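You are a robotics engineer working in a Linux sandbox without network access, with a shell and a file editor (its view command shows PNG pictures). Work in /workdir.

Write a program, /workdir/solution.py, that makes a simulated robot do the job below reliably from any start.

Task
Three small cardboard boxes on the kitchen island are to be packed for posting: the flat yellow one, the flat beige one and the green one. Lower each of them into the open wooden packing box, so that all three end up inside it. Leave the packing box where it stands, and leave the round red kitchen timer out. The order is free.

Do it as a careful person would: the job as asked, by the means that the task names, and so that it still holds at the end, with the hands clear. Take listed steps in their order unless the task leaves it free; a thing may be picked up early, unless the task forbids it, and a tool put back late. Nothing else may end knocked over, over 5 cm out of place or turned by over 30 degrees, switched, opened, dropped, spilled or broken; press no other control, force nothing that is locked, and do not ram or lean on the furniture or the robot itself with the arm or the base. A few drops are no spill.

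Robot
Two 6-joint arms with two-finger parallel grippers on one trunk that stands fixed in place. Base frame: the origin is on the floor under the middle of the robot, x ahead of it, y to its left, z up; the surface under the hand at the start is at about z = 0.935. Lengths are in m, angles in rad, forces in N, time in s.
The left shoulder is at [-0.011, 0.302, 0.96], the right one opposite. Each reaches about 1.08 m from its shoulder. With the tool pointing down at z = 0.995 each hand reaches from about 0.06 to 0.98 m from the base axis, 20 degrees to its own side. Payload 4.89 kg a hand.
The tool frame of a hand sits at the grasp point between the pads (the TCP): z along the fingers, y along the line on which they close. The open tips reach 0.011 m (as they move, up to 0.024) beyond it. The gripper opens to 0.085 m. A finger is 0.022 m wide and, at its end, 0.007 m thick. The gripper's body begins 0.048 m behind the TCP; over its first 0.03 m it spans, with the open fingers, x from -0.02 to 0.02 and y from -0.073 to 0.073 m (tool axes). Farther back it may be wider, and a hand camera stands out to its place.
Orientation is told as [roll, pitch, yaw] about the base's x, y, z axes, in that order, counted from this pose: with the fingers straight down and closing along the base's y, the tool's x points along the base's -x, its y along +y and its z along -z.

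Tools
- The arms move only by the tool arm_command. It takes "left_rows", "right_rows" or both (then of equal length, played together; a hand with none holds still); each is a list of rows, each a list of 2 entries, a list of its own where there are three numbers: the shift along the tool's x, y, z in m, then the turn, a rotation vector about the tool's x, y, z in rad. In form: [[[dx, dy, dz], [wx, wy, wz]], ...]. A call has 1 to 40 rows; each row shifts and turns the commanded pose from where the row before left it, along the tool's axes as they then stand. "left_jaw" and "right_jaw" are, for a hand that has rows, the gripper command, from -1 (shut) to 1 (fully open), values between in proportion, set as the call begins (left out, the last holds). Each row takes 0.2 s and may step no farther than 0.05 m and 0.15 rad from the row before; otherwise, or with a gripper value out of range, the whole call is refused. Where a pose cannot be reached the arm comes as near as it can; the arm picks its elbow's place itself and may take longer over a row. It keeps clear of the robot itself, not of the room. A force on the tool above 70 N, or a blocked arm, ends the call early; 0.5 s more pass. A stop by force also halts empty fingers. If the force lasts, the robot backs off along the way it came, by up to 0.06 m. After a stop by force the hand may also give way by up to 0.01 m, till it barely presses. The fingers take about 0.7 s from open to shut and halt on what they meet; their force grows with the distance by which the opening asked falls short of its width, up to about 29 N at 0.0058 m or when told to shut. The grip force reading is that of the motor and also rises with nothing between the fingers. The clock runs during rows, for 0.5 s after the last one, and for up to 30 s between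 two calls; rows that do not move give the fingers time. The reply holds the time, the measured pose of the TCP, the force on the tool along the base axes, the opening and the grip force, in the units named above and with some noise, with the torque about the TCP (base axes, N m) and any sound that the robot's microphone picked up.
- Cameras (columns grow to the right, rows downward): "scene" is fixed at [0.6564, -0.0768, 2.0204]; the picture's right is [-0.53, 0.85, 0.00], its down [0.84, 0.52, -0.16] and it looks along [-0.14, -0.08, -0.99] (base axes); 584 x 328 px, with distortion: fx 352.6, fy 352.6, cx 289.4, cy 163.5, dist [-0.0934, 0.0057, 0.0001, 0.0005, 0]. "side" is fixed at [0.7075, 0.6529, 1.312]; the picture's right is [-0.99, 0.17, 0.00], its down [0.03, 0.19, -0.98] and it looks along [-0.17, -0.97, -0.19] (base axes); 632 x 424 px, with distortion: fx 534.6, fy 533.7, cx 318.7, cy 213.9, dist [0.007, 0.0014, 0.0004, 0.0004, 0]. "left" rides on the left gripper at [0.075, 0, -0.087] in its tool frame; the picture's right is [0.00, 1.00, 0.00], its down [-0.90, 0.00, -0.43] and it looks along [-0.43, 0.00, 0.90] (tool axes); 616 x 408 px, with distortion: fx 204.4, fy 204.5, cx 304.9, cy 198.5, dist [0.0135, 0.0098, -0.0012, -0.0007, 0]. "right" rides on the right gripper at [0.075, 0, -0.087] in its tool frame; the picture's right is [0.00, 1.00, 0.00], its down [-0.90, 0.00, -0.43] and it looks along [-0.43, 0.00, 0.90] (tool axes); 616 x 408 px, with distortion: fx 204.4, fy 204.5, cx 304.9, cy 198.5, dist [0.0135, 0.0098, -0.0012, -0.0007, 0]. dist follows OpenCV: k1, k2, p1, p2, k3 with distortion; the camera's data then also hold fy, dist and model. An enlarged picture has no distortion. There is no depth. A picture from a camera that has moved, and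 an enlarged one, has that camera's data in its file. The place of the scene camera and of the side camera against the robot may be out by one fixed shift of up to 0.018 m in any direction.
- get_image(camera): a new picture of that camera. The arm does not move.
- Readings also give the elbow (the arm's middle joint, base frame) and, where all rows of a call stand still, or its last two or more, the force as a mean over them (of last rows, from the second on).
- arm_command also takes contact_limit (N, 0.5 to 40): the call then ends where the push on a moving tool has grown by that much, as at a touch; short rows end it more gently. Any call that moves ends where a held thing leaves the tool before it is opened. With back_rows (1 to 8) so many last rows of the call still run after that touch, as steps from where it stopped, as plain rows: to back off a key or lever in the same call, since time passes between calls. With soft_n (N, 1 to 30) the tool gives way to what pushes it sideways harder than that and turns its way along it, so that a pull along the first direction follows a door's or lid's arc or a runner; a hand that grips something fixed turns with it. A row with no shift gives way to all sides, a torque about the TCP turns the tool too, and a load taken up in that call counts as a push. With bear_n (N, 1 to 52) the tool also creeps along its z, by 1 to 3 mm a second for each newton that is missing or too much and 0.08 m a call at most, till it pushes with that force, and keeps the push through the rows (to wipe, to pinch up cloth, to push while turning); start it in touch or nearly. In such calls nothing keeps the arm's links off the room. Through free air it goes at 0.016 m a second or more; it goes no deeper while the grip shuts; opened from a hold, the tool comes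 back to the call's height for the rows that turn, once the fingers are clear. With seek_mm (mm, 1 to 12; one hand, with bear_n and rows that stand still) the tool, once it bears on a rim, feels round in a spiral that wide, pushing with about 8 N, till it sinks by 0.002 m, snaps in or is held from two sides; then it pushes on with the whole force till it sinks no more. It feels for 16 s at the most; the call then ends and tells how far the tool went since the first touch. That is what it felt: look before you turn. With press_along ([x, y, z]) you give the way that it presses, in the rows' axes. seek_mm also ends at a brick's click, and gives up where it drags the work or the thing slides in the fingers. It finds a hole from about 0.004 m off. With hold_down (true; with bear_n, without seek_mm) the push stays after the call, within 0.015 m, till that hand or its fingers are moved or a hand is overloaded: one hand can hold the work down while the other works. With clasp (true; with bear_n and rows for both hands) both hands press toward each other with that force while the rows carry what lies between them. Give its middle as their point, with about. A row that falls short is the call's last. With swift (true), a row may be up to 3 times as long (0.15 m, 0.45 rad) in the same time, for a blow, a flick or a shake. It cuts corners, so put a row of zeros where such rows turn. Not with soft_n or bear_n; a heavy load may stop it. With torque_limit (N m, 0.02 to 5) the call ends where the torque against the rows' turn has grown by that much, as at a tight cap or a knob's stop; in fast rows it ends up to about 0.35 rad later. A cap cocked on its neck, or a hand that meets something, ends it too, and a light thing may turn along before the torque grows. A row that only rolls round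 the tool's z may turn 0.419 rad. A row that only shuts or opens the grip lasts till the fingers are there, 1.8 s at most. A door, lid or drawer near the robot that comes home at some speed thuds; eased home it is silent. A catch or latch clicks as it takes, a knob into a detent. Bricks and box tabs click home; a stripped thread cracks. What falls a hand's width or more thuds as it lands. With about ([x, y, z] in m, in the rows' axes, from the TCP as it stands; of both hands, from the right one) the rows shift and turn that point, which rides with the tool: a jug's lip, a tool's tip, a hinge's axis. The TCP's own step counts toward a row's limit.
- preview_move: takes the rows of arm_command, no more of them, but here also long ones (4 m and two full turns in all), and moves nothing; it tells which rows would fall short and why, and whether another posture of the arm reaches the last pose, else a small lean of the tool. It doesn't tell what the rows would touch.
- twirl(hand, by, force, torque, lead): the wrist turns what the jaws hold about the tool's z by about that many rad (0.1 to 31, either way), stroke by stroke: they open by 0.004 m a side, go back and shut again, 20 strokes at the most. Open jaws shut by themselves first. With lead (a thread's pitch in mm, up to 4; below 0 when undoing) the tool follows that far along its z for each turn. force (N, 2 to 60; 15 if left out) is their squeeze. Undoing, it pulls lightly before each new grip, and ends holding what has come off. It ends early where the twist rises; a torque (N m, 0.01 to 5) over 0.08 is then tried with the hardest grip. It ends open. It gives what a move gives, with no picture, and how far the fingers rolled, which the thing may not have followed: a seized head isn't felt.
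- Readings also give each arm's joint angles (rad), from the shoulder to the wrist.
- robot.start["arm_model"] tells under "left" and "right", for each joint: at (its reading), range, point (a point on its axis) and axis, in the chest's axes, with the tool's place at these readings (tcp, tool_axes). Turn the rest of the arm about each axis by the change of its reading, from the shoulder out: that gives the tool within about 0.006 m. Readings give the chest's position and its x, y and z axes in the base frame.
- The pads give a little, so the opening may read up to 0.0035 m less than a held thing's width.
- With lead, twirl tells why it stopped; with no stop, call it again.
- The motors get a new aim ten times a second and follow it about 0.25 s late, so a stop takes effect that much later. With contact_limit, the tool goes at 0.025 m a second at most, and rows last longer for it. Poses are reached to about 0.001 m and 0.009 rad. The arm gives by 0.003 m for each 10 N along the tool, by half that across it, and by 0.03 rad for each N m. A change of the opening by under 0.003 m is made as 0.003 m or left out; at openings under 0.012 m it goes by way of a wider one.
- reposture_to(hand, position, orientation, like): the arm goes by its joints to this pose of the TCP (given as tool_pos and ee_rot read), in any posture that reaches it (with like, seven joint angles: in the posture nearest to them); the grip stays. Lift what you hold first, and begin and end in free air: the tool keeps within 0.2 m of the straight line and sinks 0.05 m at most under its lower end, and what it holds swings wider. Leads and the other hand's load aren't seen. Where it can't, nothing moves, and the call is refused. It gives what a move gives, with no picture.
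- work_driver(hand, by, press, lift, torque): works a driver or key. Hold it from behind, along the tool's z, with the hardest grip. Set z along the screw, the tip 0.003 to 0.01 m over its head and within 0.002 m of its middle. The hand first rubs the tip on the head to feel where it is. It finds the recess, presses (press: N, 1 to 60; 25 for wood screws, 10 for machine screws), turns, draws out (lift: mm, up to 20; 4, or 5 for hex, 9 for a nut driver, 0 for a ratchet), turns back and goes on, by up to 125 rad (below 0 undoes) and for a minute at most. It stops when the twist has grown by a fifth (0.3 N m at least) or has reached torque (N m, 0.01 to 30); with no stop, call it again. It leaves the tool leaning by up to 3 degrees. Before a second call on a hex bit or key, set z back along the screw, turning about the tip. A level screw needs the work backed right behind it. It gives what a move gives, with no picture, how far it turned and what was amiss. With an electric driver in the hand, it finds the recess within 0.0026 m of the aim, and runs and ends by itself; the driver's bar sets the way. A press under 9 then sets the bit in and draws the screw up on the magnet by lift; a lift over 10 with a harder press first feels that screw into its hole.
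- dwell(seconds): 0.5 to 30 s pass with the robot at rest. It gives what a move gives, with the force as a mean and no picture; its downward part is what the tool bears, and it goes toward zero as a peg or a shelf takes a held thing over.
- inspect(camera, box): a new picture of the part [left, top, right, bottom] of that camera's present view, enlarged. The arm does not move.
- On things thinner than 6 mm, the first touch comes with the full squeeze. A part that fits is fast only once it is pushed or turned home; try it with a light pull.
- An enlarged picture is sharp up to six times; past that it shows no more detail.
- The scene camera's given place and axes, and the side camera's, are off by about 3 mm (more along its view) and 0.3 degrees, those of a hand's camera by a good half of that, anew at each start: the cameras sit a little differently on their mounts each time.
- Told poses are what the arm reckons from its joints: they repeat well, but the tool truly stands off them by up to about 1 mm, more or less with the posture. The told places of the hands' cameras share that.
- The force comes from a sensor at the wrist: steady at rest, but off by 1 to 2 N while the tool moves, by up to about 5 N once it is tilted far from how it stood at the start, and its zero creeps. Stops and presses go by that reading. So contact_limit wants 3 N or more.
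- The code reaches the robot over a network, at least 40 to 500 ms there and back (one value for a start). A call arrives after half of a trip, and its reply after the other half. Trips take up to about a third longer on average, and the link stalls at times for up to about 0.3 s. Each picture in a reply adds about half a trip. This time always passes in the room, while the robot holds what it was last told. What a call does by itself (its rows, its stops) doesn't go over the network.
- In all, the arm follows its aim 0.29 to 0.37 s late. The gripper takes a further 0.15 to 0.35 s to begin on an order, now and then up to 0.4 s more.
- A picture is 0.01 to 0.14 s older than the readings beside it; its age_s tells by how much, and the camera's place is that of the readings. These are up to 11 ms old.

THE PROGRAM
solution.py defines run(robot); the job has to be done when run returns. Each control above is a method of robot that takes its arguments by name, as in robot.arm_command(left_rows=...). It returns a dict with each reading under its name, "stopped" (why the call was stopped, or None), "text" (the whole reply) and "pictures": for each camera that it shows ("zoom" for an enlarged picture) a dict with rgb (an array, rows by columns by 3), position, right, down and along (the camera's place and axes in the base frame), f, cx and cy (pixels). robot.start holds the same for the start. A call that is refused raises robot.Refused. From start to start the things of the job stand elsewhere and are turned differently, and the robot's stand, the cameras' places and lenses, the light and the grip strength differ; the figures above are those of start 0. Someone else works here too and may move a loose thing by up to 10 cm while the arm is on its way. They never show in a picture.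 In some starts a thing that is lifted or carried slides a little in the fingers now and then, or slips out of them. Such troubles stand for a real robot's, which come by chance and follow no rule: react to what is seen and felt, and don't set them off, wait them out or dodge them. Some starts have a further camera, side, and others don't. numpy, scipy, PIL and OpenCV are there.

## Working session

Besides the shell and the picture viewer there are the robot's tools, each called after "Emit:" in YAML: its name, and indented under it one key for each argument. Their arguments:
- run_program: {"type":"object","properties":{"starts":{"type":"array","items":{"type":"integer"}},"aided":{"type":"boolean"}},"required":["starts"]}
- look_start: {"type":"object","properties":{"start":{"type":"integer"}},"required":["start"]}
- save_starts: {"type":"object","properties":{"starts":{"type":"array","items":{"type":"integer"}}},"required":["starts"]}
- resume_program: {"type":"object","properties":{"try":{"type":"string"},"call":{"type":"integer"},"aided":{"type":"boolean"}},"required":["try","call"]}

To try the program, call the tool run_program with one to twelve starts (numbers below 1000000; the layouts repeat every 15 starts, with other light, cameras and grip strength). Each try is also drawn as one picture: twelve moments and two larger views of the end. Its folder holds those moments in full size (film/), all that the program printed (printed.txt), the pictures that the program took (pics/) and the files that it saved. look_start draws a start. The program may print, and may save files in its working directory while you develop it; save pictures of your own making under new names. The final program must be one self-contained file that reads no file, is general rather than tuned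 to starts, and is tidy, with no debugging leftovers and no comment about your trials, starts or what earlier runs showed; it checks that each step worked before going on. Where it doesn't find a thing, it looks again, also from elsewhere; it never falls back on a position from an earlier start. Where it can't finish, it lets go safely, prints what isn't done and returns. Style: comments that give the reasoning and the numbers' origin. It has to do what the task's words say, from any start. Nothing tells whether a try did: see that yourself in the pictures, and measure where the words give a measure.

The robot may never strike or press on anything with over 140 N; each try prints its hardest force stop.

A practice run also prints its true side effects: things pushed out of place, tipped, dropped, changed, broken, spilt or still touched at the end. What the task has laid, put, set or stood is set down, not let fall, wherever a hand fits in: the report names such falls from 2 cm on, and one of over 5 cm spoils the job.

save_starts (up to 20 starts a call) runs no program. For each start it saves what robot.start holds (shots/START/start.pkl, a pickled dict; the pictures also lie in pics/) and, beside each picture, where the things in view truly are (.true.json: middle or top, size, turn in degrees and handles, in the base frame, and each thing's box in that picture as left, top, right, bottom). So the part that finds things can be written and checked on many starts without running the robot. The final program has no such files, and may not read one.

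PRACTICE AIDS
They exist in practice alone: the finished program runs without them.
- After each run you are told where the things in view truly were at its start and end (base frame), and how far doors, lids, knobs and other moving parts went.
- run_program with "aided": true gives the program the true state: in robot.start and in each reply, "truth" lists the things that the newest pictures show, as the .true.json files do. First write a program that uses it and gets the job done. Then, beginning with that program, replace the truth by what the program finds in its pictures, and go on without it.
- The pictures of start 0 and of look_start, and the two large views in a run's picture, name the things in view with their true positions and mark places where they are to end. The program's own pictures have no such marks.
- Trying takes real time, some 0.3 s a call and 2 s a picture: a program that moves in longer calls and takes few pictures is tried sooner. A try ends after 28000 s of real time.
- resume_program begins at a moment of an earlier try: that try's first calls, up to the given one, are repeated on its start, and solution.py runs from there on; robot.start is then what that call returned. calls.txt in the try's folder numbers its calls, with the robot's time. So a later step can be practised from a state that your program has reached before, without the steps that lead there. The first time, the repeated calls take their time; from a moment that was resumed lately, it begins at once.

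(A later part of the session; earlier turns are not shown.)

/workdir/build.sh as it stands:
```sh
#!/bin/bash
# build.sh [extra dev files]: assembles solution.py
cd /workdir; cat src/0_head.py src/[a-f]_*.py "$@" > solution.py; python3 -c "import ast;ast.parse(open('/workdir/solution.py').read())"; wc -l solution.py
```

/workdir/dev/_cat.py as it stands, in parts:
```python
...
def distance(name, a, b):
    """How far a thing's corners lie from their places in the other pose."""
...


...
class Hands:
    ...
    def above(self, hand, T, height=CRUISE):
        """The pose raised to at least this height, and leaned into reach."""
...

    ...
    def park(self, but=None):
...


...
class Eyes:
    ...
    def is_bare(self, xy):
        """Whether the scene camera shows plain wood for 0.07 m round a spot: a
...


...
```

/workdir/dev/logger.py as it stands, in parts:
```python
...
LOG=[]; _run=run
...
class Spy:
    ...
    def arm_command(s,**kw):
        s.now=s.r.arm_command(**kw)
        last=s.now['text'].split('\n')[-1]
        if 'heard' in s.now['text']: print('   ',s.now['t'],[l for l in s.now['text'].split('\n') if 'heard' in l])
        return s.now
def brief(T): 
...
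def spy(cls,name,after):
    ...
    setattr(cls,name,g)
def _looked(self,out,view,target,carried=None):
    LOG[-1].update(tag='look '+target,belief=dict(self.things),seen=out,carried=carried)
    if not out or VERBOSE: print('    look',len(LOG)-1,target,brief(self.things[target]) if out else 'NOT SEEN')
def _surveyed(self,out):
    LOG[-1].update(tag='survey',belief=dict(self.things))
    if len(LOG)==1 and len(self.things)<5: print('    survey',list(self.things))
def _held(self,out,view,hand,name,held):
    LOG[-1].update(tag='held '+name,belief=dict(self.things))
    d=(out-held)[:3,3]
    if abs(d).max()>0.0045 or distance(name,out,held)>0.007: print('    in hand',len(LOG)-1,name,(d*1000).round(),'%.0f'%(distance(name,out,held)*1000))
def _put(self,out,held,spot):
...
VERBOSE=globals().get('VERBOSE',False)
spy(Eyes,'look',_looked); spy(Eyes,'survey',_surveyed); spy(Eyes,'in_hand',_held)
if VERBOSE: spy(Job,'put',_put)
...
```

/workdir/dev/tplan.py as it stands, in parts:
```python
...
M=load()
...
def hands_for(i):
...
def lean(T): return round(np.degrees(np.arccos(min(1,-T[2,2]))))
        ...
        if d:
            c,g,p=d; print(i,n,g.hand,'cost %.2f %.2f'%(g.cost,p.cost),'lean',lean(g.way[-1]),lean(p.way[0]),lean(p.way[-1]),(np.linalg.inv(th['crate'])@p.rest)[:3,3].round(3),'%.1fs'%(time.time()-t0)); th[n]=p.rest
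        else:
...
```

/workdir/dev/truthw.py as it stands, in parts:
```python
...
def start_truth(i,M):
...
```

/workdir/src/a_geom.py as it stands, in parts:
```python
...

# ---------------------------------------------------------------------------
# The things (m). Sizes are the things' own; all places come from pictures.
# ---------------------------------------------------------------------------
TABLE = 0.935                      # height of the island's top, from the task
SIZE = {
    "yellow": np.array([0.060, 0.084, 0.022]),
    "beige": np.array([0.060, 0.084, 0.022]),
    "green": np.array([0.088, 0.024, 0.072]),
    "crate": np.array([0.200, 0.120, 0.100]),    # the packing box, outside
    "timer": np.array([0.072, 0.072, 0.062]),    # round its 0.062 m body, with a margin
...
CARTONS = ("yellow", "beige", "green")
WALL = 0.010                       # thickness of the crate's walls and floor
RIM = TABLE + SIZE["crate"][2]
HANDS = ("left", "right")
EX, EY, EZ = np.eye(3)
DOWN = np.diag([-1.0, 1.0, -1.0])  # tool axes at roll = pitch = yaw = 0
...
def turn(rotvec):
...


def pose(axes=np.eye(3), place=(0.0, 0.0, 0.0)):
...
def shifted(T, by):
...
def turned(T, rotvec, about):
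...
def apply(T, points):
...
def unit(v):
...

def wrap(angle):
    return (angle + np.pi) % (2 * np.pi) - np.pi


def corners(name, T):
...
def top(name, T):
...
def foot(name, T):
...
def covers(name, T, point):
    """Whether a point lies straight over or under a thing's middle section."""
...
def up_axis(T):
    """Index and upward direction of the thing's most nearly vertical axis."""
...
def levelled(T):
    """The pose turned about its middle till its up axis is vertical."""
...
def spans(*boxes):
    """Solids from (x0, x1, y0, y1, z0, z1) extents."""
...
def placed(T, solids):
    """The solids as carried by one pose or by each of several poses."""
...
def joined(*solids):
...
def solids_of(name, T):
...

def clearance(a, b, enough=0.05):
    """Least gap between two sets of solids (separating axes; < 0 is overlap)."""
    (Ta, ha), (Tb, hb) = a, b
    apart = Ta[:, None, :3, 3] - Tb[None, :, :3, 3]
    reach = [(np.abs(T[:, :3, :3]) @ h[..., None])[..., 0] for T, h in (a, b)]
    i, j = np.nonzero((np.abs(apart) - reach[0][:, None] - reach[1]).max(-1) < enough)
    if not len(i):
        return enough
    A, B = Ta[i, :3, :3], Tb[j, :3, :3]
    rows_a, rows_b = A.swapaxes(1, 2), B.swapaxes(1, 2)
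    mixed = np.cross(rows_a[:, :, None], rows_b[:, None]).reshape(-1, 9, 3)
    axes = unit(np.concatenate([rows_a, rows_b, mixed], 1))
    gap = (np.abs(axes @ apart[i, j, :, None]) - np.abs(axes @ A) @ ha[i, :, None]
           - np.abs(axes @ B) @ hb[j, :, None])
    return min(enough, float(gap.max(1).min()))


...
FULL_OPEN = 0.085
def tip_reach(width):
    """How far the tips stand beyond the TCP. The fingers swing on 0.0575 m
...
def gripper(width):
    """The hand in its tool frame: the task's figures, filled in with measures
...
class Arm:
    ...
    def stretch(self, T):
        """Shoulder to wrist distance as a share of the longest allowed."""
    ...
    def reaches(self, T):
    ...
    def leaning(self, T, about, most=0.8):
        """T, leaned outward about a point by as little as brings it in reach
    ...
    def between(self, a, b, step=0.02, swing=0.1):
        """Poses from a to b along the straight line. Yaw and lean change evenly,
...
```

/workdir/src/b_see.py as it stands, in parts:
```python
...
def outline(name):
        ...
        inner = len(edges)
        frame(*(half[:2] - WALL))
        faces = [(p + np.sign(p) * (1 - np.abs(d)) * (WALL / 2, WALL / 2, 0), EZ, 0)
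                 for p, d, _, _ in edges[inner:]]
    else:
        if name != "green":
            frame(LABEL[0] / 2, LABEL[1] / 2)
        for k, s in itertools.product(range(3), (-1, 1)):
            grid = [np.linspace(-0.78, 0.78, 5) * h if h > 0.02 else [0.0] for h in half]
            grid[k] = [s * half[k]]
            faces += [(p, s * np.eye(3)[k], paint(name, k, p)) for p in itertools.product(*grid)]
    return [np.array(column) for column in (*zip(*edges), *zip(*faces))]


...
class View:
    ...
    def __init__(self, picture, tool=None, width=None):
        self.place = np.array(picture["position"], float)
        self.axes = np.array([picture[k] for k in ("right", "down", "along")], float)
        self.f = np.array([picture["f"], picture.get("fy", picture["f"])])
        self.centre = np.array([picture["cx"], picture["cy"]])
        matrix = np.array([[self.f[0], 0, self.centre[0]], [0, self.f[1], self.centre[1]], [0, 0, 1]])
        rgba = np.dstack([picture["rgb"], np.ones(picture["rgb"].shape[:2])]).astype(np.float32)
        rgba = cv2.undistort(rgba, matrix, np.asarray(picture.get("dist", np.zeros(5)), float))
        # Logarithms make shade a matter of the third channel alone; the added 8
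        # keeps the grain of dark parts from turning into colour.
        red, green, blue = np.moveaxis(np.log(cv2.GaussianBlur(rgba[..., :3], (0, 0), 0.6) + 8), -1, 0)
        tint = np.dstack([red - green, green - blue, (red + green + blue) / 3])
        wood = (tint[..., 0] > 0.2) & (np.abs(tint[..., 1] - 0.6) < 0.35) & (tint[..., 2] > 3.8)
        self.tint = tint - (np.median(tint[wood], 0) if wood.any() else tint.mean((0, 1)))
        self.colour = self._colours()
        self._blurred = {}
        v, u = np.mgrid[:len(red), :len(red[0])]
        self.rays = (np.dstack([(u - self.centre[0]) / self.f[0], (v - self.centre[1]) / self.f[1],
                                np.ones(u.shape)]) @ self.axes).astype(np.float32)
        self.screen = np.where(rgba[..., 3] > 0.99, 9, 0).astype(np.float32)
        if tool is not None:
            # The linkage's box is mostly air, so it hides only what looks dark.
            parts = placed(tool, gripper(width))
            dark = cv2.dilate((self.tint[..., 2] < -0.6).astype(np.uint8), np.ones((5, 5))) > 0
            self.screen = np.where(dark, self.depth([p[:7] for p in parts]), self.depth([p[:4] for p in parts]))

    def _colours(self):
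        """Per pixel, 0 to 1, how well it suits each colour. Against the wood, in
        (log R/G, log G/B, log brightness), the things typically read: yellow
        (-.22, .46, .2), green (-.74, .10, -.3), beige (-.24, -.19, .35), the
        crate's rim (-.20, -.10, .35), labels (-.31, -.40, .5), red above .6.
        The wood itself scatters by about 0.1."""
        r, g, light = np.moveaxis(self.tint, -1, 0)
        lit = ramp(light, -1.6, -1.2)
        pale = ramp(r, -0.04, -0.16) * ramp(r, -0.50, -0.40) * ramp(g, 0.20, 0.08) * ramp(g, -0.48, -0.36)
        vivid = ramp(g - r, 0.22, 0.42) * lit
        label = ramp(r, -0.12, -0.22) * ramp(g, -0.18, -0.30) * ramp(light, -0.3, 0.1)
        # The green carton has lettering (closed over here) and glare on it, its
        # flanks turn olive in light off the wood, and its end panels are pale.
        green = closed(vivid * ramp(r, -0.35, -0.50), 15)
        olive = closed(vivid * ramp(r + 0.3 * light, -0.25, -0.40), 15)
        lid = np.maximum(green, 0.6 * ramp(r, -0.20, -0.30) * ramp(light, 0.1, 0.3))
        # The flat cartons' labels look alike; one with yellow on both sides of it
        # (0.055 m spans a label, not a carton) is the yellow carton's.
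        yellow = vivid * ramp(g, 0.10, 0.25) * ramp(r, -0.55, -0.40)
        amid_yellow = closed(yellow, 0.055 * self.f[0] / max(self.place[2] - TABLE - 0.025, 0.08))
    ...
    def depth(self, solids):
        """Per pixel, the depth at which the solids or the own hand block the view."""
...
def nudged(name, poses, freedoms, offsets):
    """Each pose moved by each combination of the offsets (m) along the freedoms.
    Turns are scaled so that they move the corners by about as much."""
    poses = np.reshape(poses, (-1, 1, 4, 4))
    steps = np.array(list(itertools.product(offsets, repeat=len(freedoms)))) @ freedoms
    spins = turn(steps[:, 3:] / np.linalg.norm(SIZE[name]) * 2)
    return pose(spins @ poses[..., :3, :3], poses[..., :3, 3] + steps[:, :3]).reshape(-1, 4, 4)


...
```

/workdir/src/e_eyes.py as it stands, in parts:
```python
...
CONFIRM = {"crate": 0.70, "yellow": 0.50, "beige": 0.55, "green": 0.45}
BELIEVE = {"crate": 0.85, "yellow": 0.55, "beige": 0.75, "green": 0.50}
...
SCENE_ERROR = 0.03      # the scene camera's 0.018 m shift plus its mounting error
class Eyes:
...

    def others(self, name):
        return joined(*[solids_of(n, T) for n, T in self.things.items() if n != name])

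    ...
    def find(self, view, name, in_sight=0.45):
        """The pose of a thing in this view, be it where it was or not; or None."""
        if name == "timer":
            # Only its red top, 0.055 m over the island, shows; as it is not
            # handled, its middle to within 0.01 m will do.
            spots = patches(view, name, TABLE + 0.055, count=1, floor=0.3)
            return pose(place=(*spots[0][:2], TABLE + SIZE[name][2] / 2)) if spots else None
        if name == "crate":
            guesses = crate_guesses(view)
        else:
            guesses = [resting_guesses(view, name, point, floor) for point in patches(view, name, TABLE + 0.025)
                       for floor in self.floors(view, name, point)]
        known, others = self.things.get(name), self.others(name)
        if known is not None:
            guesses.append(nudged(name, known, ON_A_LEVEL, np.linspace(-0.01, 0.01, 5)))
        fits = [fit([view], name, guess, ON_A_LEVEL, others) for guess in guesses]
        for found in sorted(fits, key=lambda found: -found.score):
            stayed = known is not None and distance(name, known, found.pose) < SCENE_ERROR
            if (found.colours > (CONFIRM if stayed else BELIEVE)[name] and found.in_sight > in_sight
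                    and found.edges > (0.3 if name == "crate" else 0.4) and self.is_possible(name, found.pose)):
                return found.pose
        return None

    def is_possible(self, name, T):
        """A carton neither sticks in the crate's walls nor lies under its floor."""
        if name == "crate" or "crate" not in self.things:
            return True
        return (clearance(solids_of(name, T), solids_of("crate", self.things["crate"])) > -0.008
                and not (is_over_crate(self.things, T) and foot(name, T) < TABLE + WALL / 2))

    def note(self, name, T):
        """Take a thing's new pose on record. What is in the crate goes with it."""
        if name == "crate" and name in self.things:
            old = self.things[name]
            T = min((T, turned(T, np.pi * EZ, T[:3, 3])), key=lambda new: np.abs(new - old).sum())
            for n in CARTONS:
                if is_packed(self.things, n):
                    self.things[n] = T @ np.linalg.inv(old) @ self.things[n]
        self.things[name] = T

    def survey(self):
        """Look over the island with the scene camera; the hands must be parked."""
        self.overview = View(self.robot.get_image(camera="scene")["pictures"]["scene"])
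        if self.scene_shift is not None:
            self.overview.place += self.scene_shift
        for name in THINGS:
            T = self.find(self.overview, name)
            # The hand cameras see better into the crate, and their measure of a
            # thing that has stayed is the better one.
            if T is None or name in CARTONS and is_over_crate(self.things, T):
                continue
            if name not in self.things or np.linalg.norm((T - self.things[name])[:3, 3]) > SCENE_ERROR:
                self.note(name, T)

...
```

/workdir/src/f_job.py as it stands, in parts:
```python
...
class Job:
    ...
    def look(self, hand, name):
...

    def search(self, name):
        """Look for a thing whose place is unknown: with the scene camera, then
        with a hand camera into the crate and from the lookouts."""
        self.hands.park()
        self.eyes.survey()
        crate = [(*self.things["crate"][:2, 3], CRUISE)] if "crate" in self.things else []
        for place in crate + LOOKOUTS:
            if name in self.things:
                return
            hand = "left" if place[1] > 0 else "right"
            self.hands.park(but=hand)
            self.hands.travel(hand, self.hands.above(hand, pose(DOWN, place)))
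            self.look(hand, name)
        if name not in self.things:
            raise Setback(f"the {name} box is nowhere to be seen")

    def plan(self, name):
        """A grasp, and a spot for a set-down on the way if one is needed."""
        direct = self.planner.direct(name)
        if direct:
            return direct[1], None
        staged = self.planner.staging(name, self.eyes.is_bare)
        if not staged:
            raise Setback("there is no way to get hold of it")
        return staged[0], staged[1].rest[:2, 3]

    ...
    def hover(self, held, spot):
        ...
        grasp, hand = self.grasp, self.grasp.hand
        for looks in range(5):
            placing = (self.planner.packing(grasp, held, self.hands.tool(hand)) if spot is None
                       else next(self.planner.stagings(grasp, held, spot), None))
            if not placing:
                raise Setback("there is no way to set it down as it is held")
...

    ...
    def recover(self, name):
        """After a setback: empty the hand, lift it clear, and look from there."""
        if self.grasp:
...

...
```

```bash
cd /workdir && cp -r src old/src_v2 && python3 - <<'E'
import re
p='src/a_geom.py'; s=open(p).read()
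a=s.index('def clearance('); b=s.index('# ---------------------------------------------------------------------------\n# The robot\'s shape')
s=s[:a]+'''def gaps(a, b, enough=0.05):
    """For each solid of a, its least gap to those of b (by separating axes; a gap
    below zero is an overlap)."""
    (Ta, ha), (Tb, hb) = a, b
    apart = Ta[:, None, :3, 3] - Tb[None, :, :3, 3]
    reach = [(np.abs(T[:, :3, :3]) @ h[..., None])[..., 0] for T, h in (a, b)]
    i, j = np.nonzero((np.abs(apart) - reach[0][:, None] - reach[1]).max(-1) < enough)
    A, B = Ta[i, :3, :3], Tb[j, :3, :3]
    rows_a, rows_b = A.swapaxes(1, 2), B.swapaxes(1, 2)
    mixed = np.cross(rows_a[:, :, None], rows_b[:, None]).reshape(-1, 9, 3)
    axes = unit(np.concatenate([rows_a, rows_b, mixed + 1e-6], 1))     # no axis may be zero
    gap = (np.abs(axes @ apart[i, j, :, None]) - np.abs(axes @ A) @ ha[i, :, None]
           - np.abs(axes @ B) @ hb[j, :, None])
    out = np.full(len(Ta), enough)
    np.minimum.at(out, i, gap.max((1, 2)))
    return out


def undersides(solids):
    T, half = solids
    return T[:, 2, 3] - (np.abs(T[:, 2, :3]) * half).sum(1)


'''+s[b:]
open(p,'w').write(s.rstrip()+'\n')

p='src/b_see.py'; s=open(p).read()
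s=s.replace('''        self.colour = self._colours()
''','''        self.colour = self._colours(rgba[..., :2] > 249)
''')
s=s.replace('def _colours(self):','def _colours(self, clipped):')
s=s.replace('''        r, g, light = np.moveaxis(self.tint, -1, 0)
        lit =''','''        r, g, light = np.moveaxis(self.tint, -1, 0)
        # Overexposure clips red first, then green, which turns yellow greenish
        # and pale; such pixels are moved back by the typical amount.
        r = np.where(clipped[..., 0], np.maximum(r, -0.3), r)
        g = np.where(clipped[..., 1], g + 0.15, g)
        lit =''')
open(p,'w').write(s)
E
cat > /workdir/src/c_plan.py <<'E'


# ---------------------------------------------------------------------------
# Planning: how to take a carton and where to set it down.
# ---------------------------------------------------------------------------
TIP_GAP = 0.004         # tips above the surface: four times the arm's error
GRIP_DEPTH = 0.018      # of the pads over a carton's side: a flat carton's height less
#                         that gap. It also keeps the knuckles 5 mm over the rim when
#                         an upright carton is set down.
OPEN_ROOM = 0.018       # extra opening on the way to a carton
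LET_GO_ROOM = 0.008     # extra opening that frees it
MIN_GAP = 0.003         # least planned gap: hand camera (2 mm) plus arm (1 mm)
GOOD_GAP = 0.008        # more than this earns a plan nothing
OVER = 0.020            # a carried carton passes this far over the rim
LAST_RESORT = 3.0       # a cost above that of any ordinary plan


@dataclass
class Grasp:
    name: str
    hand: str
    width: float        # of the carton between the pads
    opening: float      # of the jaws on the way down
    way: np.ndarray     # tool poses from above the carton down to the grip
    held: np.ndarray    # pose of the carton in the tool frame, once gripped
    cost: float
    square: bool        # the pads lie parallel to the carton's faces


@dataclass
class Placing:
    rest: np.ndarray    # pose of the carton once it is set down
    way: np.ndarray     # tool poses from above the spot down to it
    cost: float


def tightness(gap):
    """Cost of a narrow gap, in the planner's unit: one radian of lean."""
    return 150 * np.maximum(GOOD_GAP - gap, 0)


def detour(a, b):
    """Cost of getting from one tool pose to over another. It rises steeply at first,
    so that a millimetre's change in a picture does not make the hand swing round."""
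    apart = (np.linalg.norm((a - b)[..., :3, :3], axis=(-2, -1))
             + 10 * np.linalg.norm((a - b)[..., :2, 3], axis=-1))
    return 0.3 * np.minimum(apart / 2, 1) + 0.02 * apart


def is_over_crate(things, T):
    return "crate" in things and covers("crate", things["crate"], T[:3, 3])


def is_packed(things, name):
    """Wholly within the walls and under the rim, give or take the 4 mm to which
    a carton's corners are known."""
    if name not in things or "crate" not in things:
        return False
    local = apply(np.linalg.inv(things["crate"]), corners(name, things[name]))
    return bool((np.abs(local) <= SIZE["crate"] / 2 - (WALL, WALL, 0) + 0.004).all())


def lies_flat(name, T):
    return SIZE[name][up_axis(T)[0]] < 0.03


def squared(held):
    """An in-hand pose as the pads force it: centred, and parallel to them."""
    k = int(np.argmax(np.abs(held[1, :3])))
    axis = held[:3, k] * np.sign(held[1, k])
    held = turned(held, unit(np.cross(axis, EY)) * np.arccos(min(axis[1], 1.0)), held[:3, 3])
    return shifted(held, -held[1, 3] * EY)


def resting(name, held, yaw, xy, floor):
    """Pose of a held carton set level on a floor, the pads closing along yaw."""
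    k = int(np.argmax(np.abs(held[2, :3])))
    own_y, own_up = held[1, :3].round(), -np.sign(held[2, k]) * np.eye(3)[k]
    y = np.array([np.cos(yaw), np.sin(yaw), 0])
    axes = np.stack([np.cross(y, EZ), y, EZ], 1) @ np.stack([np.cross(own_y, own_up), own_y, own_up])
    return pose(axes, (*xy, floor + SIZE[name][k] / 2))


def grips(name, T):
    """All grips from above, as arrays of cost, tool pose, width and squareness.
    Pitching about the closing line keeps the pads flat on the carton and is
    cheap; rolling makes the carton tip as the jaws shut, so it is dear."""
    size, (k, up) = SIZE[name], up_axis(T)
    sign, pitch, roll, slide = grid((1, -1), np.radians(np.arange(-40, 41, 8)),
                                    np.radians((0, 5, -5, 10, -10)), (0, 0.15, -0.15, 0.3, -0.3))
    out = []
    for g in range(3):
        if g == k or size[g] > FULL_OPEN - 0.010:
            continue
        y = np.outer(sign, T[:3, g])
        x = np.cross(up, y)
        axes = turn(x * roll[:, None]) @ turn(y * pitch[:, None]) @ np.stack([x, y, 0 * x - up], -1)
        # The lowest corner of the two tips goes to the grip's depth.
        sag = 0.011 * np.abs(np.sin(pitch)) + (size[g] / 2 + 0.007) * np.abs(np.sin(roll))
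        along = slide * size[3 - k - g] + 0.006 * (axes[..., 2] * x).sum(1)
        tips = T[:3, 3] + np.outer(size[k] / 2 - GRIP_DEPTH + sag, up) + x * along[:, None]
        out.append((np.abs(pitch) + 6 * np.abs(roll) + 1.5 * np.abs(slide) + 2 * size[g],
                    pose(axes, tips - axes[..., 2] * tip_reach(size[g])), np.full(len(x), size[g]), roll == 0))
    return [np.concatenate(column) for column in zip(*out)]


class Planner:
    def __init__(self, hands, things):
        self.hands, self.arms, self.things = hands, hands.arms, things

    def obstacles(self, but=None, above=0.0):
        """All things but one, and but those that lie under a floor at this height."""
        return joined(*[solids_of(n, T) for n, T in self.things.items()
                        if n != but and top(n, T) > above + 0.003])

    def gaps(self, hand, tools, widths, obstacles):
        """For each tool pose, the least gap of arm and hand to the obstacles."""
        parts = placed(tools, joined(*[gripper(w) for w in widths]))
        gap = np.where(undersides(parts) < TABLE + TIP_GAP / 2, -1, gaps(parts, obstacles, GOOD_GAP))
        # The links' boxes are rough, and no sensor feels them: 0.01 m more.
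        links = gaps(self.arms[hand].links(tools), obstacles, GOOD_GAP + 0.01) - 0.01
        return np.minimum(gap.reshape(len(tools), -1).min(1), links.reshape(-1, len(tools)).min(0))

    def rise(self, hand, tool, about, heights, along=EZ):
        """Tool poses at these heights over a pose, each leaned into reach."""
        way = [self.arms[hand].leaning(shifted(tool, along * h), about + along * h) for h in heights]
        return None if any(T is None for T in way) else np.array(way)

    def grasps(self, name, hand, T=None, most=12):
        """The best few grips that this hand can get to."""
        T = self.things[name] if T is None else T
        arm, obstacles = self.arms[hand], self.obstacles(but=name)
        costs, tools, widths, square = grips(name, T)
        costs += 0.3 * arm.stretch(tools) + detour(self.hands.tool(hand), tools)
        free = arm.reaches(tools)
        for width in np.unique(widths[free]):
            these = free & (widths == width)
            free[these] = self.gaps(hand, tools[these], (width,), obstacles) >= MIN_GAP
        found = []
        for k in sorted(np.nonzero(free)[0], key=lambda k: costs[k]):
            if len(found) >= most and costs[k] > found[most - 1].cost:
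                break
            tool, opening = tools[k], min(widths[k] + OPEN_ROOM, FULL_OPEN)
            for along in (EZ, tool[:3, 2] / tool[2, 2]):
                way = self.rise(hand, tool, tool[:3, 3], (0.10, 0.07, 0.035, 0.015, 0), along)
                gap = -1 if way is None else self.gaps(hand, way, (widths[k], opening), obstacles).min()
                if gap >= MIN_GAP:
                    found.append(Grasp(name, hand, widths[k], opening, way, squared(np.linalg.inv(tool) @ T),
                                       costs[k] + tightness(gap), square[k]))
                    found.sort(key=lambda grasp: grasp.cost)
                    break
        return found[:most]

    def placing(self, grasp, held, rest, start, pitch=0.0, least=MIN_GAP):
        """The way down to a resting pose, from where the carton's foot is at the
        height start. The carton may come down pitched, and leans where the reach
        asks for it; at the end by no more than lets it settle on the same face."""
        name, hand = grasp.name, grasp.hand
        level, floor = rest @ np.linalg.inv(held), foot(name, rest)
        heights = np.linspace(start, floor, 8)
        way = self.rise(hand, turned(level, pitch * level[:3, 1], rest[:3, 3]), rest[:3, 3], heights - floor)
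        if way is None:
            return None
        leans = Rotation.from_matrix(way[:, :3, :3] @ level[:3, :3].T).magnitude()
        loads = solids_of(name, way @ held)
        way[:, 2, 3] += heights - undersides(loads)
        beside = self.obstacles(name, floor)
        gap = min(self.gaps(hand, way, (grasp.width, grasp.width + LET_GO_ROOM), beside).min(),
                  gaps(solids_of(name, way @ held), beside).min())
        if gap < least or leans[-1] > 0.17:
            return None
        return Placing(rest, way, tightness(gap) + 3 * leans[-1] + leans[0])

    def spots(self, name, held):
        """Resting poses in the crate with their costs, one batch for each thing that
        the carton may rest on and each way round.

        The hand is 0.14 m wide, so it only gets deep into the crate lengthwise
        and near the middle. Flat cartons are therefore stacked in the middle,
        and upright ones, held above the rim, go beside the stack."""
        crate = self.things["crate"]
        x, y = grid(np.arange(-0.06, 0.0601, 0.003), (0, -0.004, 0.004, -0.016, 0.016))
        for base in [None] + [n for n in CARTONS if n != name and is_packed(self.things, n)]:
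            floor = top(base, self.things[base]) if base else TABLE + WALL
            for yaw in np.arctan2(crate[1, 0], crate[0, 0]) + np.arange(4) * np.pi / 2:
                middle = resting(name, held, yaw, crate[:2, 3], floor)
                rests = shifted(middle, np.outer(x, crate[:3, 0]) + np.outer(y, crate[:3, 1]))
                costs = 10 * np.abs(x) if lies_flat(name, middle) else 5 * np.abs(np.abs(x) - 0.05)
                if base:
                    # Beyond 0.018 m off its base's middle a carton may tip over the
                    # edge and sink by the base's height: only if nothing else fits.
                    off = np.linalg.norm((rests - self.things[base])[:, :2, 3], axis=1)
                    costs = np.where(off < 0.018, 30 * off, LAST_RESORT + 100 * (floor - TABLE - WALL) + costs)
                if top(name, middle) < RIM:
                    yield rests, costs + 30 * np.abs(y), floor

    def packing(self, grasp, held, tool, least=MIN_GAP):
        """The best way to set a held carton into the crate, coming from a tool
        pose; or None. All spots are sifted by their last pose, and the whole way
        down is worked out for the best of them."""
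        name, hand, options = grasp.name, grasp.hand, []
        for rests, costs, floor in self.spots(name, held):
            beside, tools = self.obstacles(name, floor), rests @ np.linalg.inv(held)
            room = gaps(solids_of(name, rests), beside, GOOD_GAP)
            # A lean of 0.17 rad adds less than 6 % to the arm's reach.
            k = np.nonzero((room >= least) & (self.arms[hand].stretch(tools) < 1.06))[0]
            for pitch in (0, -0.08, 0.08) if len(k) else ():
                pitched = rests[k] @ np.linalg.inv(turned(held, -pitch * EY, held[:3, 3]))
                gap = np.minimum(self.gaps(hand, pitched, (grasp.width + LET_GO_ROOM,), beside), room[k])
                options += [(cost + tightness(g) + 4 * abs(pitch), cost, rest, pitch) for cost, rest, g
                            in zip(costs[k] + detour(tool, tools[k]), rests[k], gap) if g >= least]
        best = None
        for at_least, cost, rest, pitch in sorted(options, key=lambda option: option[0])[:100]:
            if best and at_least > best.cost - 0.02:
                break
            option = self.placing(grasp, held, rest, RIM + OVER, pitch, least)
            if option and (best is None or cost + option.cost < best.cost):
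                best = Placing(rest, option.way, cost + option.cost)
        return best

    def carriage(self, grasp, held, goal):
        """The way from where the hand is to a tool pose: straight up, then across
        with the carton's foot kept over the rim however the hand turns."""
        arm, here = self.arms[grasp.hand], self.hands.tool(grasp.hand)

        def raised(T):
            for _ in range(2):      # the lean for reach dips a corner again
                lack = RIM + OVER - foot(grasp.name, T @ held)
                T = self.hands.above(grasp.hand, T, T[2, 3] + lack)
            return T

        return [raised(T) for T in (here, *arm.between(raised(here), raised(goal), 0.029))] + [goal]

    def direct(self, name, T=None, hands=HANDS, most=12):
        """The best grasp from which the carton can go straight into the crate."""
        best, least = None, np.inf
        grasps = [grasp for hand in hands for grasp in self.grasps(name, hand, T, most) if grasp.square]
        for grasp in sorted(grasps, key=lambda grasp: grasp.cost):
            # Any packing costs about 1: its gaps are narrow, and it is a way off.
            if grasp.cost + 1 > least:
                break
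            placing = self.packing(grasp, grasp.held, grasp.way[0])
            if placing and grasp.cost + placing.cost < least:
                best, least = grasp, grasp.cost + placing.cost
        return best

    def staging(self, name, is_bare):
        """A grasp, and a free spot on the island from which a second, upright
        grasp can pack the carton: for one that lies too far out or too near the
        crate for a good grip, or that only the wrong hand reaches."""
        T = levelled(self.things[name])
        costs, tools, widths, _ = grips(name, T)
        tool, width = tools[np.argmin(costs)], widths[np.argmin(costs)]
        plain = squared(np.linalg.inv(tool) @ T)
        packers = [hand for hand in HANDS
                   if self.packing(Grasp(name, hand, width, width, None, plain, 0, True), plain, tool)]
        grasps = sorted((g for hand in HANDS for g in self.grasps(name, hand, most=2)), key=lambda g: g.cost)
        spots = grid(np.arange(0.40, 0.90, 0.025), np.arange(-0.35, 0.351, 0.025)).T
        # 0.1 m round the spot is room for the hand at any yaw.
        poles = spans(*[(x, x, y, y, TABLE, RIM) for x, y in spots])
        spots = [xy for xy in spots[gaps(poles, self.obstacles(but=name), 0.2) > 0.10] if is_bare(xy)]
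        # Short way there and short way on to the crate.
        spots.sort(key=lambda xy: np.linalg.norm(xy - T[:2, 3])
                   + 0.5 * np.linalg.norm(xy - self.things["crate"][:2, 3]))
        for grasp, xy in itertools.product(grasps, spots):
            takers = [hand for hand in packers if self.arms[hand].stretch(pose(DOWN, (*xy, TABLE + 0.06))) < 0.97]
            for rest in self.stagings(grasp, grasp.held, xy) if takers else ():
                if self.direct(name, rest.rest, takers, most=1):
                    return grasp, xy
        return None

    def stagings(self, grasp, held, xy):
        """Ways to set a held carton down on a spot, the smallest turn first."""
        yaw = np.arctan2(grasp.way[-1][1, 1], grasp.way[-1][0, 1])
        for by in np.radians((0, 30, -30, 60, -60, 90, -90)):
            option = self.placing(grasp, held, resting(grasp.name, held, yaw + by, xy, TABLE), TABLE + 0.03)
            if option and option.cost < 0.3:
                yield option
E
cd /workdir && python3 - <<'E'
p='src/a_geom.py'; s=open(p).read()
s=s.replace('''def wrap(angle):''','''def grid(*values):
    """All combinations of the values, as one row for each argument."""
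    return np.array(list(itertools.product(*values)), float).T


def wrap(angle):''')
open(p,'w').write(s)
p='src/b_see.py'; s=open(p).read()
s=s.replace("steps = np.array(list(itertools.product(offsets, repeat=len(freedoms)))) @ freedoms","steps = grid(*[offsets] * len(freedoms)).T @ freedoms")
s=s.replace("            grid = [np.linspace(-0.78","            ticks = [np.linspace(-0.78").replace("            grid[k] = [s * half[k]]","            ticks[k] = [s * half[k]]").replace("for p in itertools.product(*grid)]","for p in grid(*ticks).T]")
open(p,'w').write(s)
p='dev/tplan.py'; s=open(p).read()
s=s.replace("c,g,p=d;","g=d; p=P.packing(g,g.held,g.way[0]);")
open(p,'w').write(s)
E
python3 dev/tplan.py
```

```text
0 yellow right cost 0.71 0.42 lean 0 2 0 [ 0.     0.    -0.029] 0.1s
0 beige right cost 0.72 0.43 lean 0 2 0 [ 0.     0.    -0.007] 0.1s
0 green right cost 0.71 0.70 lean 0 0 0 [-0.051  0.    -0.004] 0.1s
1 yellow right cost 0.82 0.35 lean 0 0 0 [-0.     0.    -0.029] 0.2s
1 beige right cost 0.84 0.40 lean 0 0 0 [-0.     0.    -0.007] 0.2s
1 green left cost 0.59 0.66 lean 0 0 0 [-0.051  0.    -0.004] 0.1s
2 yellow right cost 1.13 0.78 lean 0 5 5 [ 0.    -0.    -0.029] 0.3s
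2 beige right cost 0.70 0.39 lean 0 0 0 [ 0.    -0.    -0.007] 0.2s
2 green left cost 0.57 0.71 lean 0 0 0 [-0.051  0.    -0.004] 0.1s
3 yellow right cost 0.77 0.35 lean 0 0 0 [ 0.     0.    -0.029] 0.1s
3 beige NO DIRECT [('left', []), ('right', [(np.float64(1.94), 10, np.False_)])] 0.0s
3 green left cost 0.65 0.67 lean 0 0 0 [ 0.051  0.    -0.004] 0.1s
4 yellow right cost 0.79 0.44 lean 0 2 0 [ 0.     0.    -0.029] 0.3s
4 beige right cost 1.29 0.85 lean 24 19 19 [ 0.     0.    -0.007] 0.2s
4 green left cost 0.74 0.69 lean 0 0 0 [ 0.051  0.    -0.004] 0.1s
5 yellow right cost 0.66 0.38 lean 0 0 0 [ 0.     0.    -0.029] 0.2s
5 beige right cost 0.79 0.39 lean 0 0 0 [ 0.     0.    -0.007] 0.2s
5 green left cost 0.55 0.68 lean 0 0 0 [ 0.051  0.    -0.004] 0.1s
6 yellow right cost 0.65 0.60 lean 0 7 0 [ 0.     0.    -0.029] 0.3s
6 beige right cost 0.70 0.61 lean 0 7 1 [ 0.     0.    -0.007] 0.2s
6 green right cost 0.70 0.79 lean 0 3 0 [-0.051  0.    -0.004] 0.1s
7 yellow right cost 0.77 0.36 lean 0 0 0 [ 0.    -0.    -0.029] 0.2s
7 beige NO DIRECT [('left', []), ('right', [(np.float64(2.09), 24, np.False_)])] 0.0s
7 green left cost 0.97 1.30 lean 16 22 17 [-0.054 -0.    -0.004] 1.1s
8 yellow right cost 0.62 0.43 lean 0 0 0 [ 0.    -0.    -0.029] 0.2s
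8 beige right cost 0.80 0.40 lean 0 0 0 [ 0.    -0.    -0.007] 0.2s
8 green left cost 0.71 0.65 lean 0 0 0 [-0.051  0.    -0.004] 0.1s
9 yellow right cost 0.70 0.38 lean 0 0 0 [ 0.     0.    -0.029] 0.2s
9 beige right cost 1.02 0.38 lean 8 8 8 [ 0.     0.    -0.007] 0.2s
9 green right cost 0.92 0.63 lean 0 0 0 [ 0.051  0.    -0.004] 0.1s
10 yellow right cost 0.73 0.37 lean 0 0 0 [ 0.     0.    -0.029] 0.2s
10 beige right cost 0.82 0.42 lean 0 0 0 [ 0.     0.    -0.007] 0.2s
10 green left cost 0.65 0.68 lean 0 0 0 [ 0.051  0.    -0.004] 0.1s
11 yellow left cost 0.71 0.57 lean 0 7 0 [ 0.     0.    -0.029] 0.3s
11 beige right cost 1.70 0.78 lean 32 32 27 [ 0.     0.    -0.007] 0.3s
11 green left cost 0.62 0.80 lean 0 3 0 [-0.054  0.    -0.004] 0.1s
12 yellow right cost 0.72 0.38 lean 0 0 0 [ 0.    -0.    -0.029] 0.2s
12 beige right cost 0.79 0.39 lean 0 0 0 [ 0.    -0.    -0.007] 0.2s
12 green left cost 0.65 0.67 lean 0 0 0 [-0.051  0.    -0.004] 0.1s
13 yellow right cost 0.75 0.39 lean 0 0 0 [ 0.     0.    -0.029] 0.1s
13 beige right cost 0.75 0.39 lean 0 0 0 [ 0.     0.    -0.007] 0.2s
13 green left cost 0.63 0.72 lean 0 1 0 [ 0.051  0.    -0.004] 0.1s
14 yellow right cost 0.81 0.37 lean 0 0 0 [ 0.    -0.    -0.029] 0.2s
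14 beige right cost 0.77 0.40 lean 0 0 0 [ 0.    -0.    -0.007] 0.2s
14 green left cost 0.75 0.67 lean 0 0 0 [-0.051 -0.    -0.004] 0.1s
```

```bash
cd /workdir && python3 - <<'E'
p='src/c_plan.py'; s=open(p).read()
s=s.replace('''            # Any packing costs about 1: its gaps are narrow, and it is a way off.
            if grasp.cost + 1 > least:
''','''            if grasp.cost > least:
''')
a=s.index('        for grasp, xy in itertools.product(grasps, spots):')
s=s[:a]+'''        for grasp, xy, by in itertools.product(grasps, spots, np.radians((0, 30, -30, 60, -60, 90, -90))):
            takers = [hand for hand in packers if self.arms[hand].stretch(pose(DOWN, (*xy, TABLE + 0.06))) < 0.97]
            spot = (np.arctan2(grasp.way[-1][1, 1], grasp.way[-1][0, 1]) + by, xy)
            placing = takers and self.setting_down(grasp, grasp.held, spot)
            if placing and placing.cost < 0.3 and self.direct(name, placing.rest, takers, most=1):
                return grasp, spot
        return None

    def setting_down(self, grasp, held, spot, least=MIN_GAP):
        """The way to set a held carton on the island, at a spot (yaw, xy); or None."""
        return self.placing(grasp, held, resting(grasp.name, held, *spot, TABLE), TABLE + 0.03, least=least)
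'''
open(p,'w').write(s)

p='src/e_eyes.py'; s=open(p).read()
a=s.index('        for found in sorted(fits'); b=s.index('    def note(')
s=s[:a]+'''        for found in sorted(fits, key=lambda found: -found.score):
            stayed = known is not None and distance(name, known, found.pose) < SCENE_ERROR
            if (found.colours > (CONFIRM if stayed else BELIEVE)[name]
                    and found.edges > (0.3 if name == "crate" else 0.4) and self.is_possible(name, found.pose)):
                # One corner of a box fits it either way round, so it takes most
                # of a thing in sight to believe that it has moved.
                moved = known is not None and not stayed
                return found.pose if found.in_sight > max(in_sight, 0.75 * moved) else None
        return None

    def is_possible(self, name, T):
        """A carton neither sticks in another thing nor lies under the crate's floor."""
        return name == "crate" or (gaps(solids_of(name, T), self.others(name, "timer")).min() > -0.008
                                   and not (is_over_crate(self.things, T) and foot(name, T) < TABLE + WALL / 2))

'''+s[b:]
s=s.replace('''    def others(self, name):
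        return joined(*[solids_of(n, T) for n, T in self.things.items() if n != name])''','''    def others(self, *names):
        return joined(*[solids_of(n, T) for n, T in self.things.items() if n not in names])''')
open(p,'w').write(s)

p='src/f_job.py'; s=open(p).read()
s=s.replace('''        direct = self.planner.direct(name)
        if direct:
            return direct[1], None
''','''        grasp = self.planner.direct(name)
        if grasp:
            return grasp, None
''').replace("return staged[0], staged[1].rest[:2, 3]","return staged")
s=s.replace('''            placing = (self.planner.packing(grasp, held, self.hands.tool(hand)) if spot is None
                       else next(self.planner.stagings(grasp, held, spot), None))
''','''            # The planned gaps were the margin for what is now measured.
            placing = (self.planner.packing(grasp, held, self.hands.tool(hand), least=0) if spot is None
                       else self.planner.setting_down(grasp, held, spot, least=0))
''')
s=s.replace('''        """After a setback: empty the hand, lift it clear, and look from there."""''','''        """After a setback: empty the hand, lift it clear, look from there, and then
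        look over the whole island, as anything may have moved."""''')
s=s.replace('''                self.look(hand, name)

    def pack(''','''                self.look(hand, name)
        self.survey()

    def pack(''')
s=s.replace('''    def search(self, name):
        """Look for a thing whose place is unknown: with the scene camera, then
        with a hand camera into the crate and from the lookouts."""
        self.hands.park()
        self.eyes.survey()
''','''    def survey(self):
        self.hands.park()
        self.eyes.survey()

    def search(self, name):
        """Look for a thing that the scene camera does not show with a hand camera:
        into the crate, then from the lookouts."""
''')
s=s.replace('''                    self.hands.park()
                    self.eyes.survey()
                    surveyed = True''','''                    self.survey()
                    surveyed = True''')
open(p,'w').write(s)

p='dev/logger.py'; s=open(p).read()
s=s.replace('''        last=s.now['text'].split('\\n')[-1]
''','''        if 'left the tool' in (s.now['stopped'] or ''):
            hand='left' if 'left_rows' in kw else 'right'; p=(np.linalg.inv(JOB[0].things['crate'])@np.r_[s.now[hand+'_tool_pos'],1])
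            print('    SLIP t',s.now['t'],'crate frame %.3f %.3f z %.3f'%(p[0],p[1],s.now[hand+'_tool_pos'][2]))
''').replace("LOG=[];","LOG=[]; JOB=[]; OLD={};")
s=s.replace('''def _looked(''','''TRUE={'crate':'comb box','green':'stock cube box','yellow':'seed box','beige':'seed box'}
def _check(things,target):
    for n,T in things.items():
        ts=[t for t in LOG[-1]['truth'] or [] if t['name']==TRUE.get(n)]
        if not ts or n in OLD and np.allclose(OLD[n],T): continue
        t=min(ts,key=lambda t:np.linalg.norm(t['centre']-T[:3,3])); err=np.linalg.norm(t['centre']-T[:3,3])
        tilt=abs((t['tilt']+45)%90-45)
        if err>(0.025 if LOG[-1]['cam']=='scene' else 0.007 if n==target else 0.012) and (n=='crate' or not is_packed(things,n) or n==target) or n==target and tilt>6:
            print('    ERR',len(LOG)-1,LOG[-1]['tag'],n,'%.0f mm'%(err*1000),'tilt %.0f'%tilt)
    OLD.clear(); OLD.update(things)
def _looked(''')
s=s.replace("    if not out or VERBOSE: print","    _check(self.things,target)\n    if not out or VERBOSE: print")
s=s.replace("    if len(LOG)==1 and","    _check(self.things,None)\n    if len(LOG)==1 and")
s=s.replace("    d=(out-held)[:3,3]\n","    d=(out-held)[:3,3]; OLD.update({name:self.things[name]})\n")
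s=s.replace("spy(Eyes,'look',_looked);","spy(Job,'__init__',lambda self,out,r: JOB.insert(0,self)); spy(Eyes,'look',_looked);")
s=s.replace("        if 'heard' in s.now['text']:","        elif 'heard' in s.now['text']:")
open(p,'w').write(s)
E
grep -n "clearance\|lowest(" src/*.py; ./build.sh dev/logger.py; cat > dev/tstage.py <<'E'
import sys; sys.path.insert(0,'/workdir/dev')
from tplan import *
for i in (3,7):
    H=hands_for(i); th=start_truth(i,M); P=M.Planner(H,th); t0=time.time()
    g,spot=P.staging('beige',lambda xy:True); print(g.hand,g.cost,spot,time.time()-t0)
E
python3 dev/tstage.py
```

```text
1324 solution.py
right 1.9404505237481013 (np.float64(3.1066860685499065), array([ 0.875, -0.35 ])) 0.1699371337890625
right 2.085697979901942 (np.float64(-2.5656340004316642), array([ 0.875, -0.35 ])) 0.18978571891784668
```

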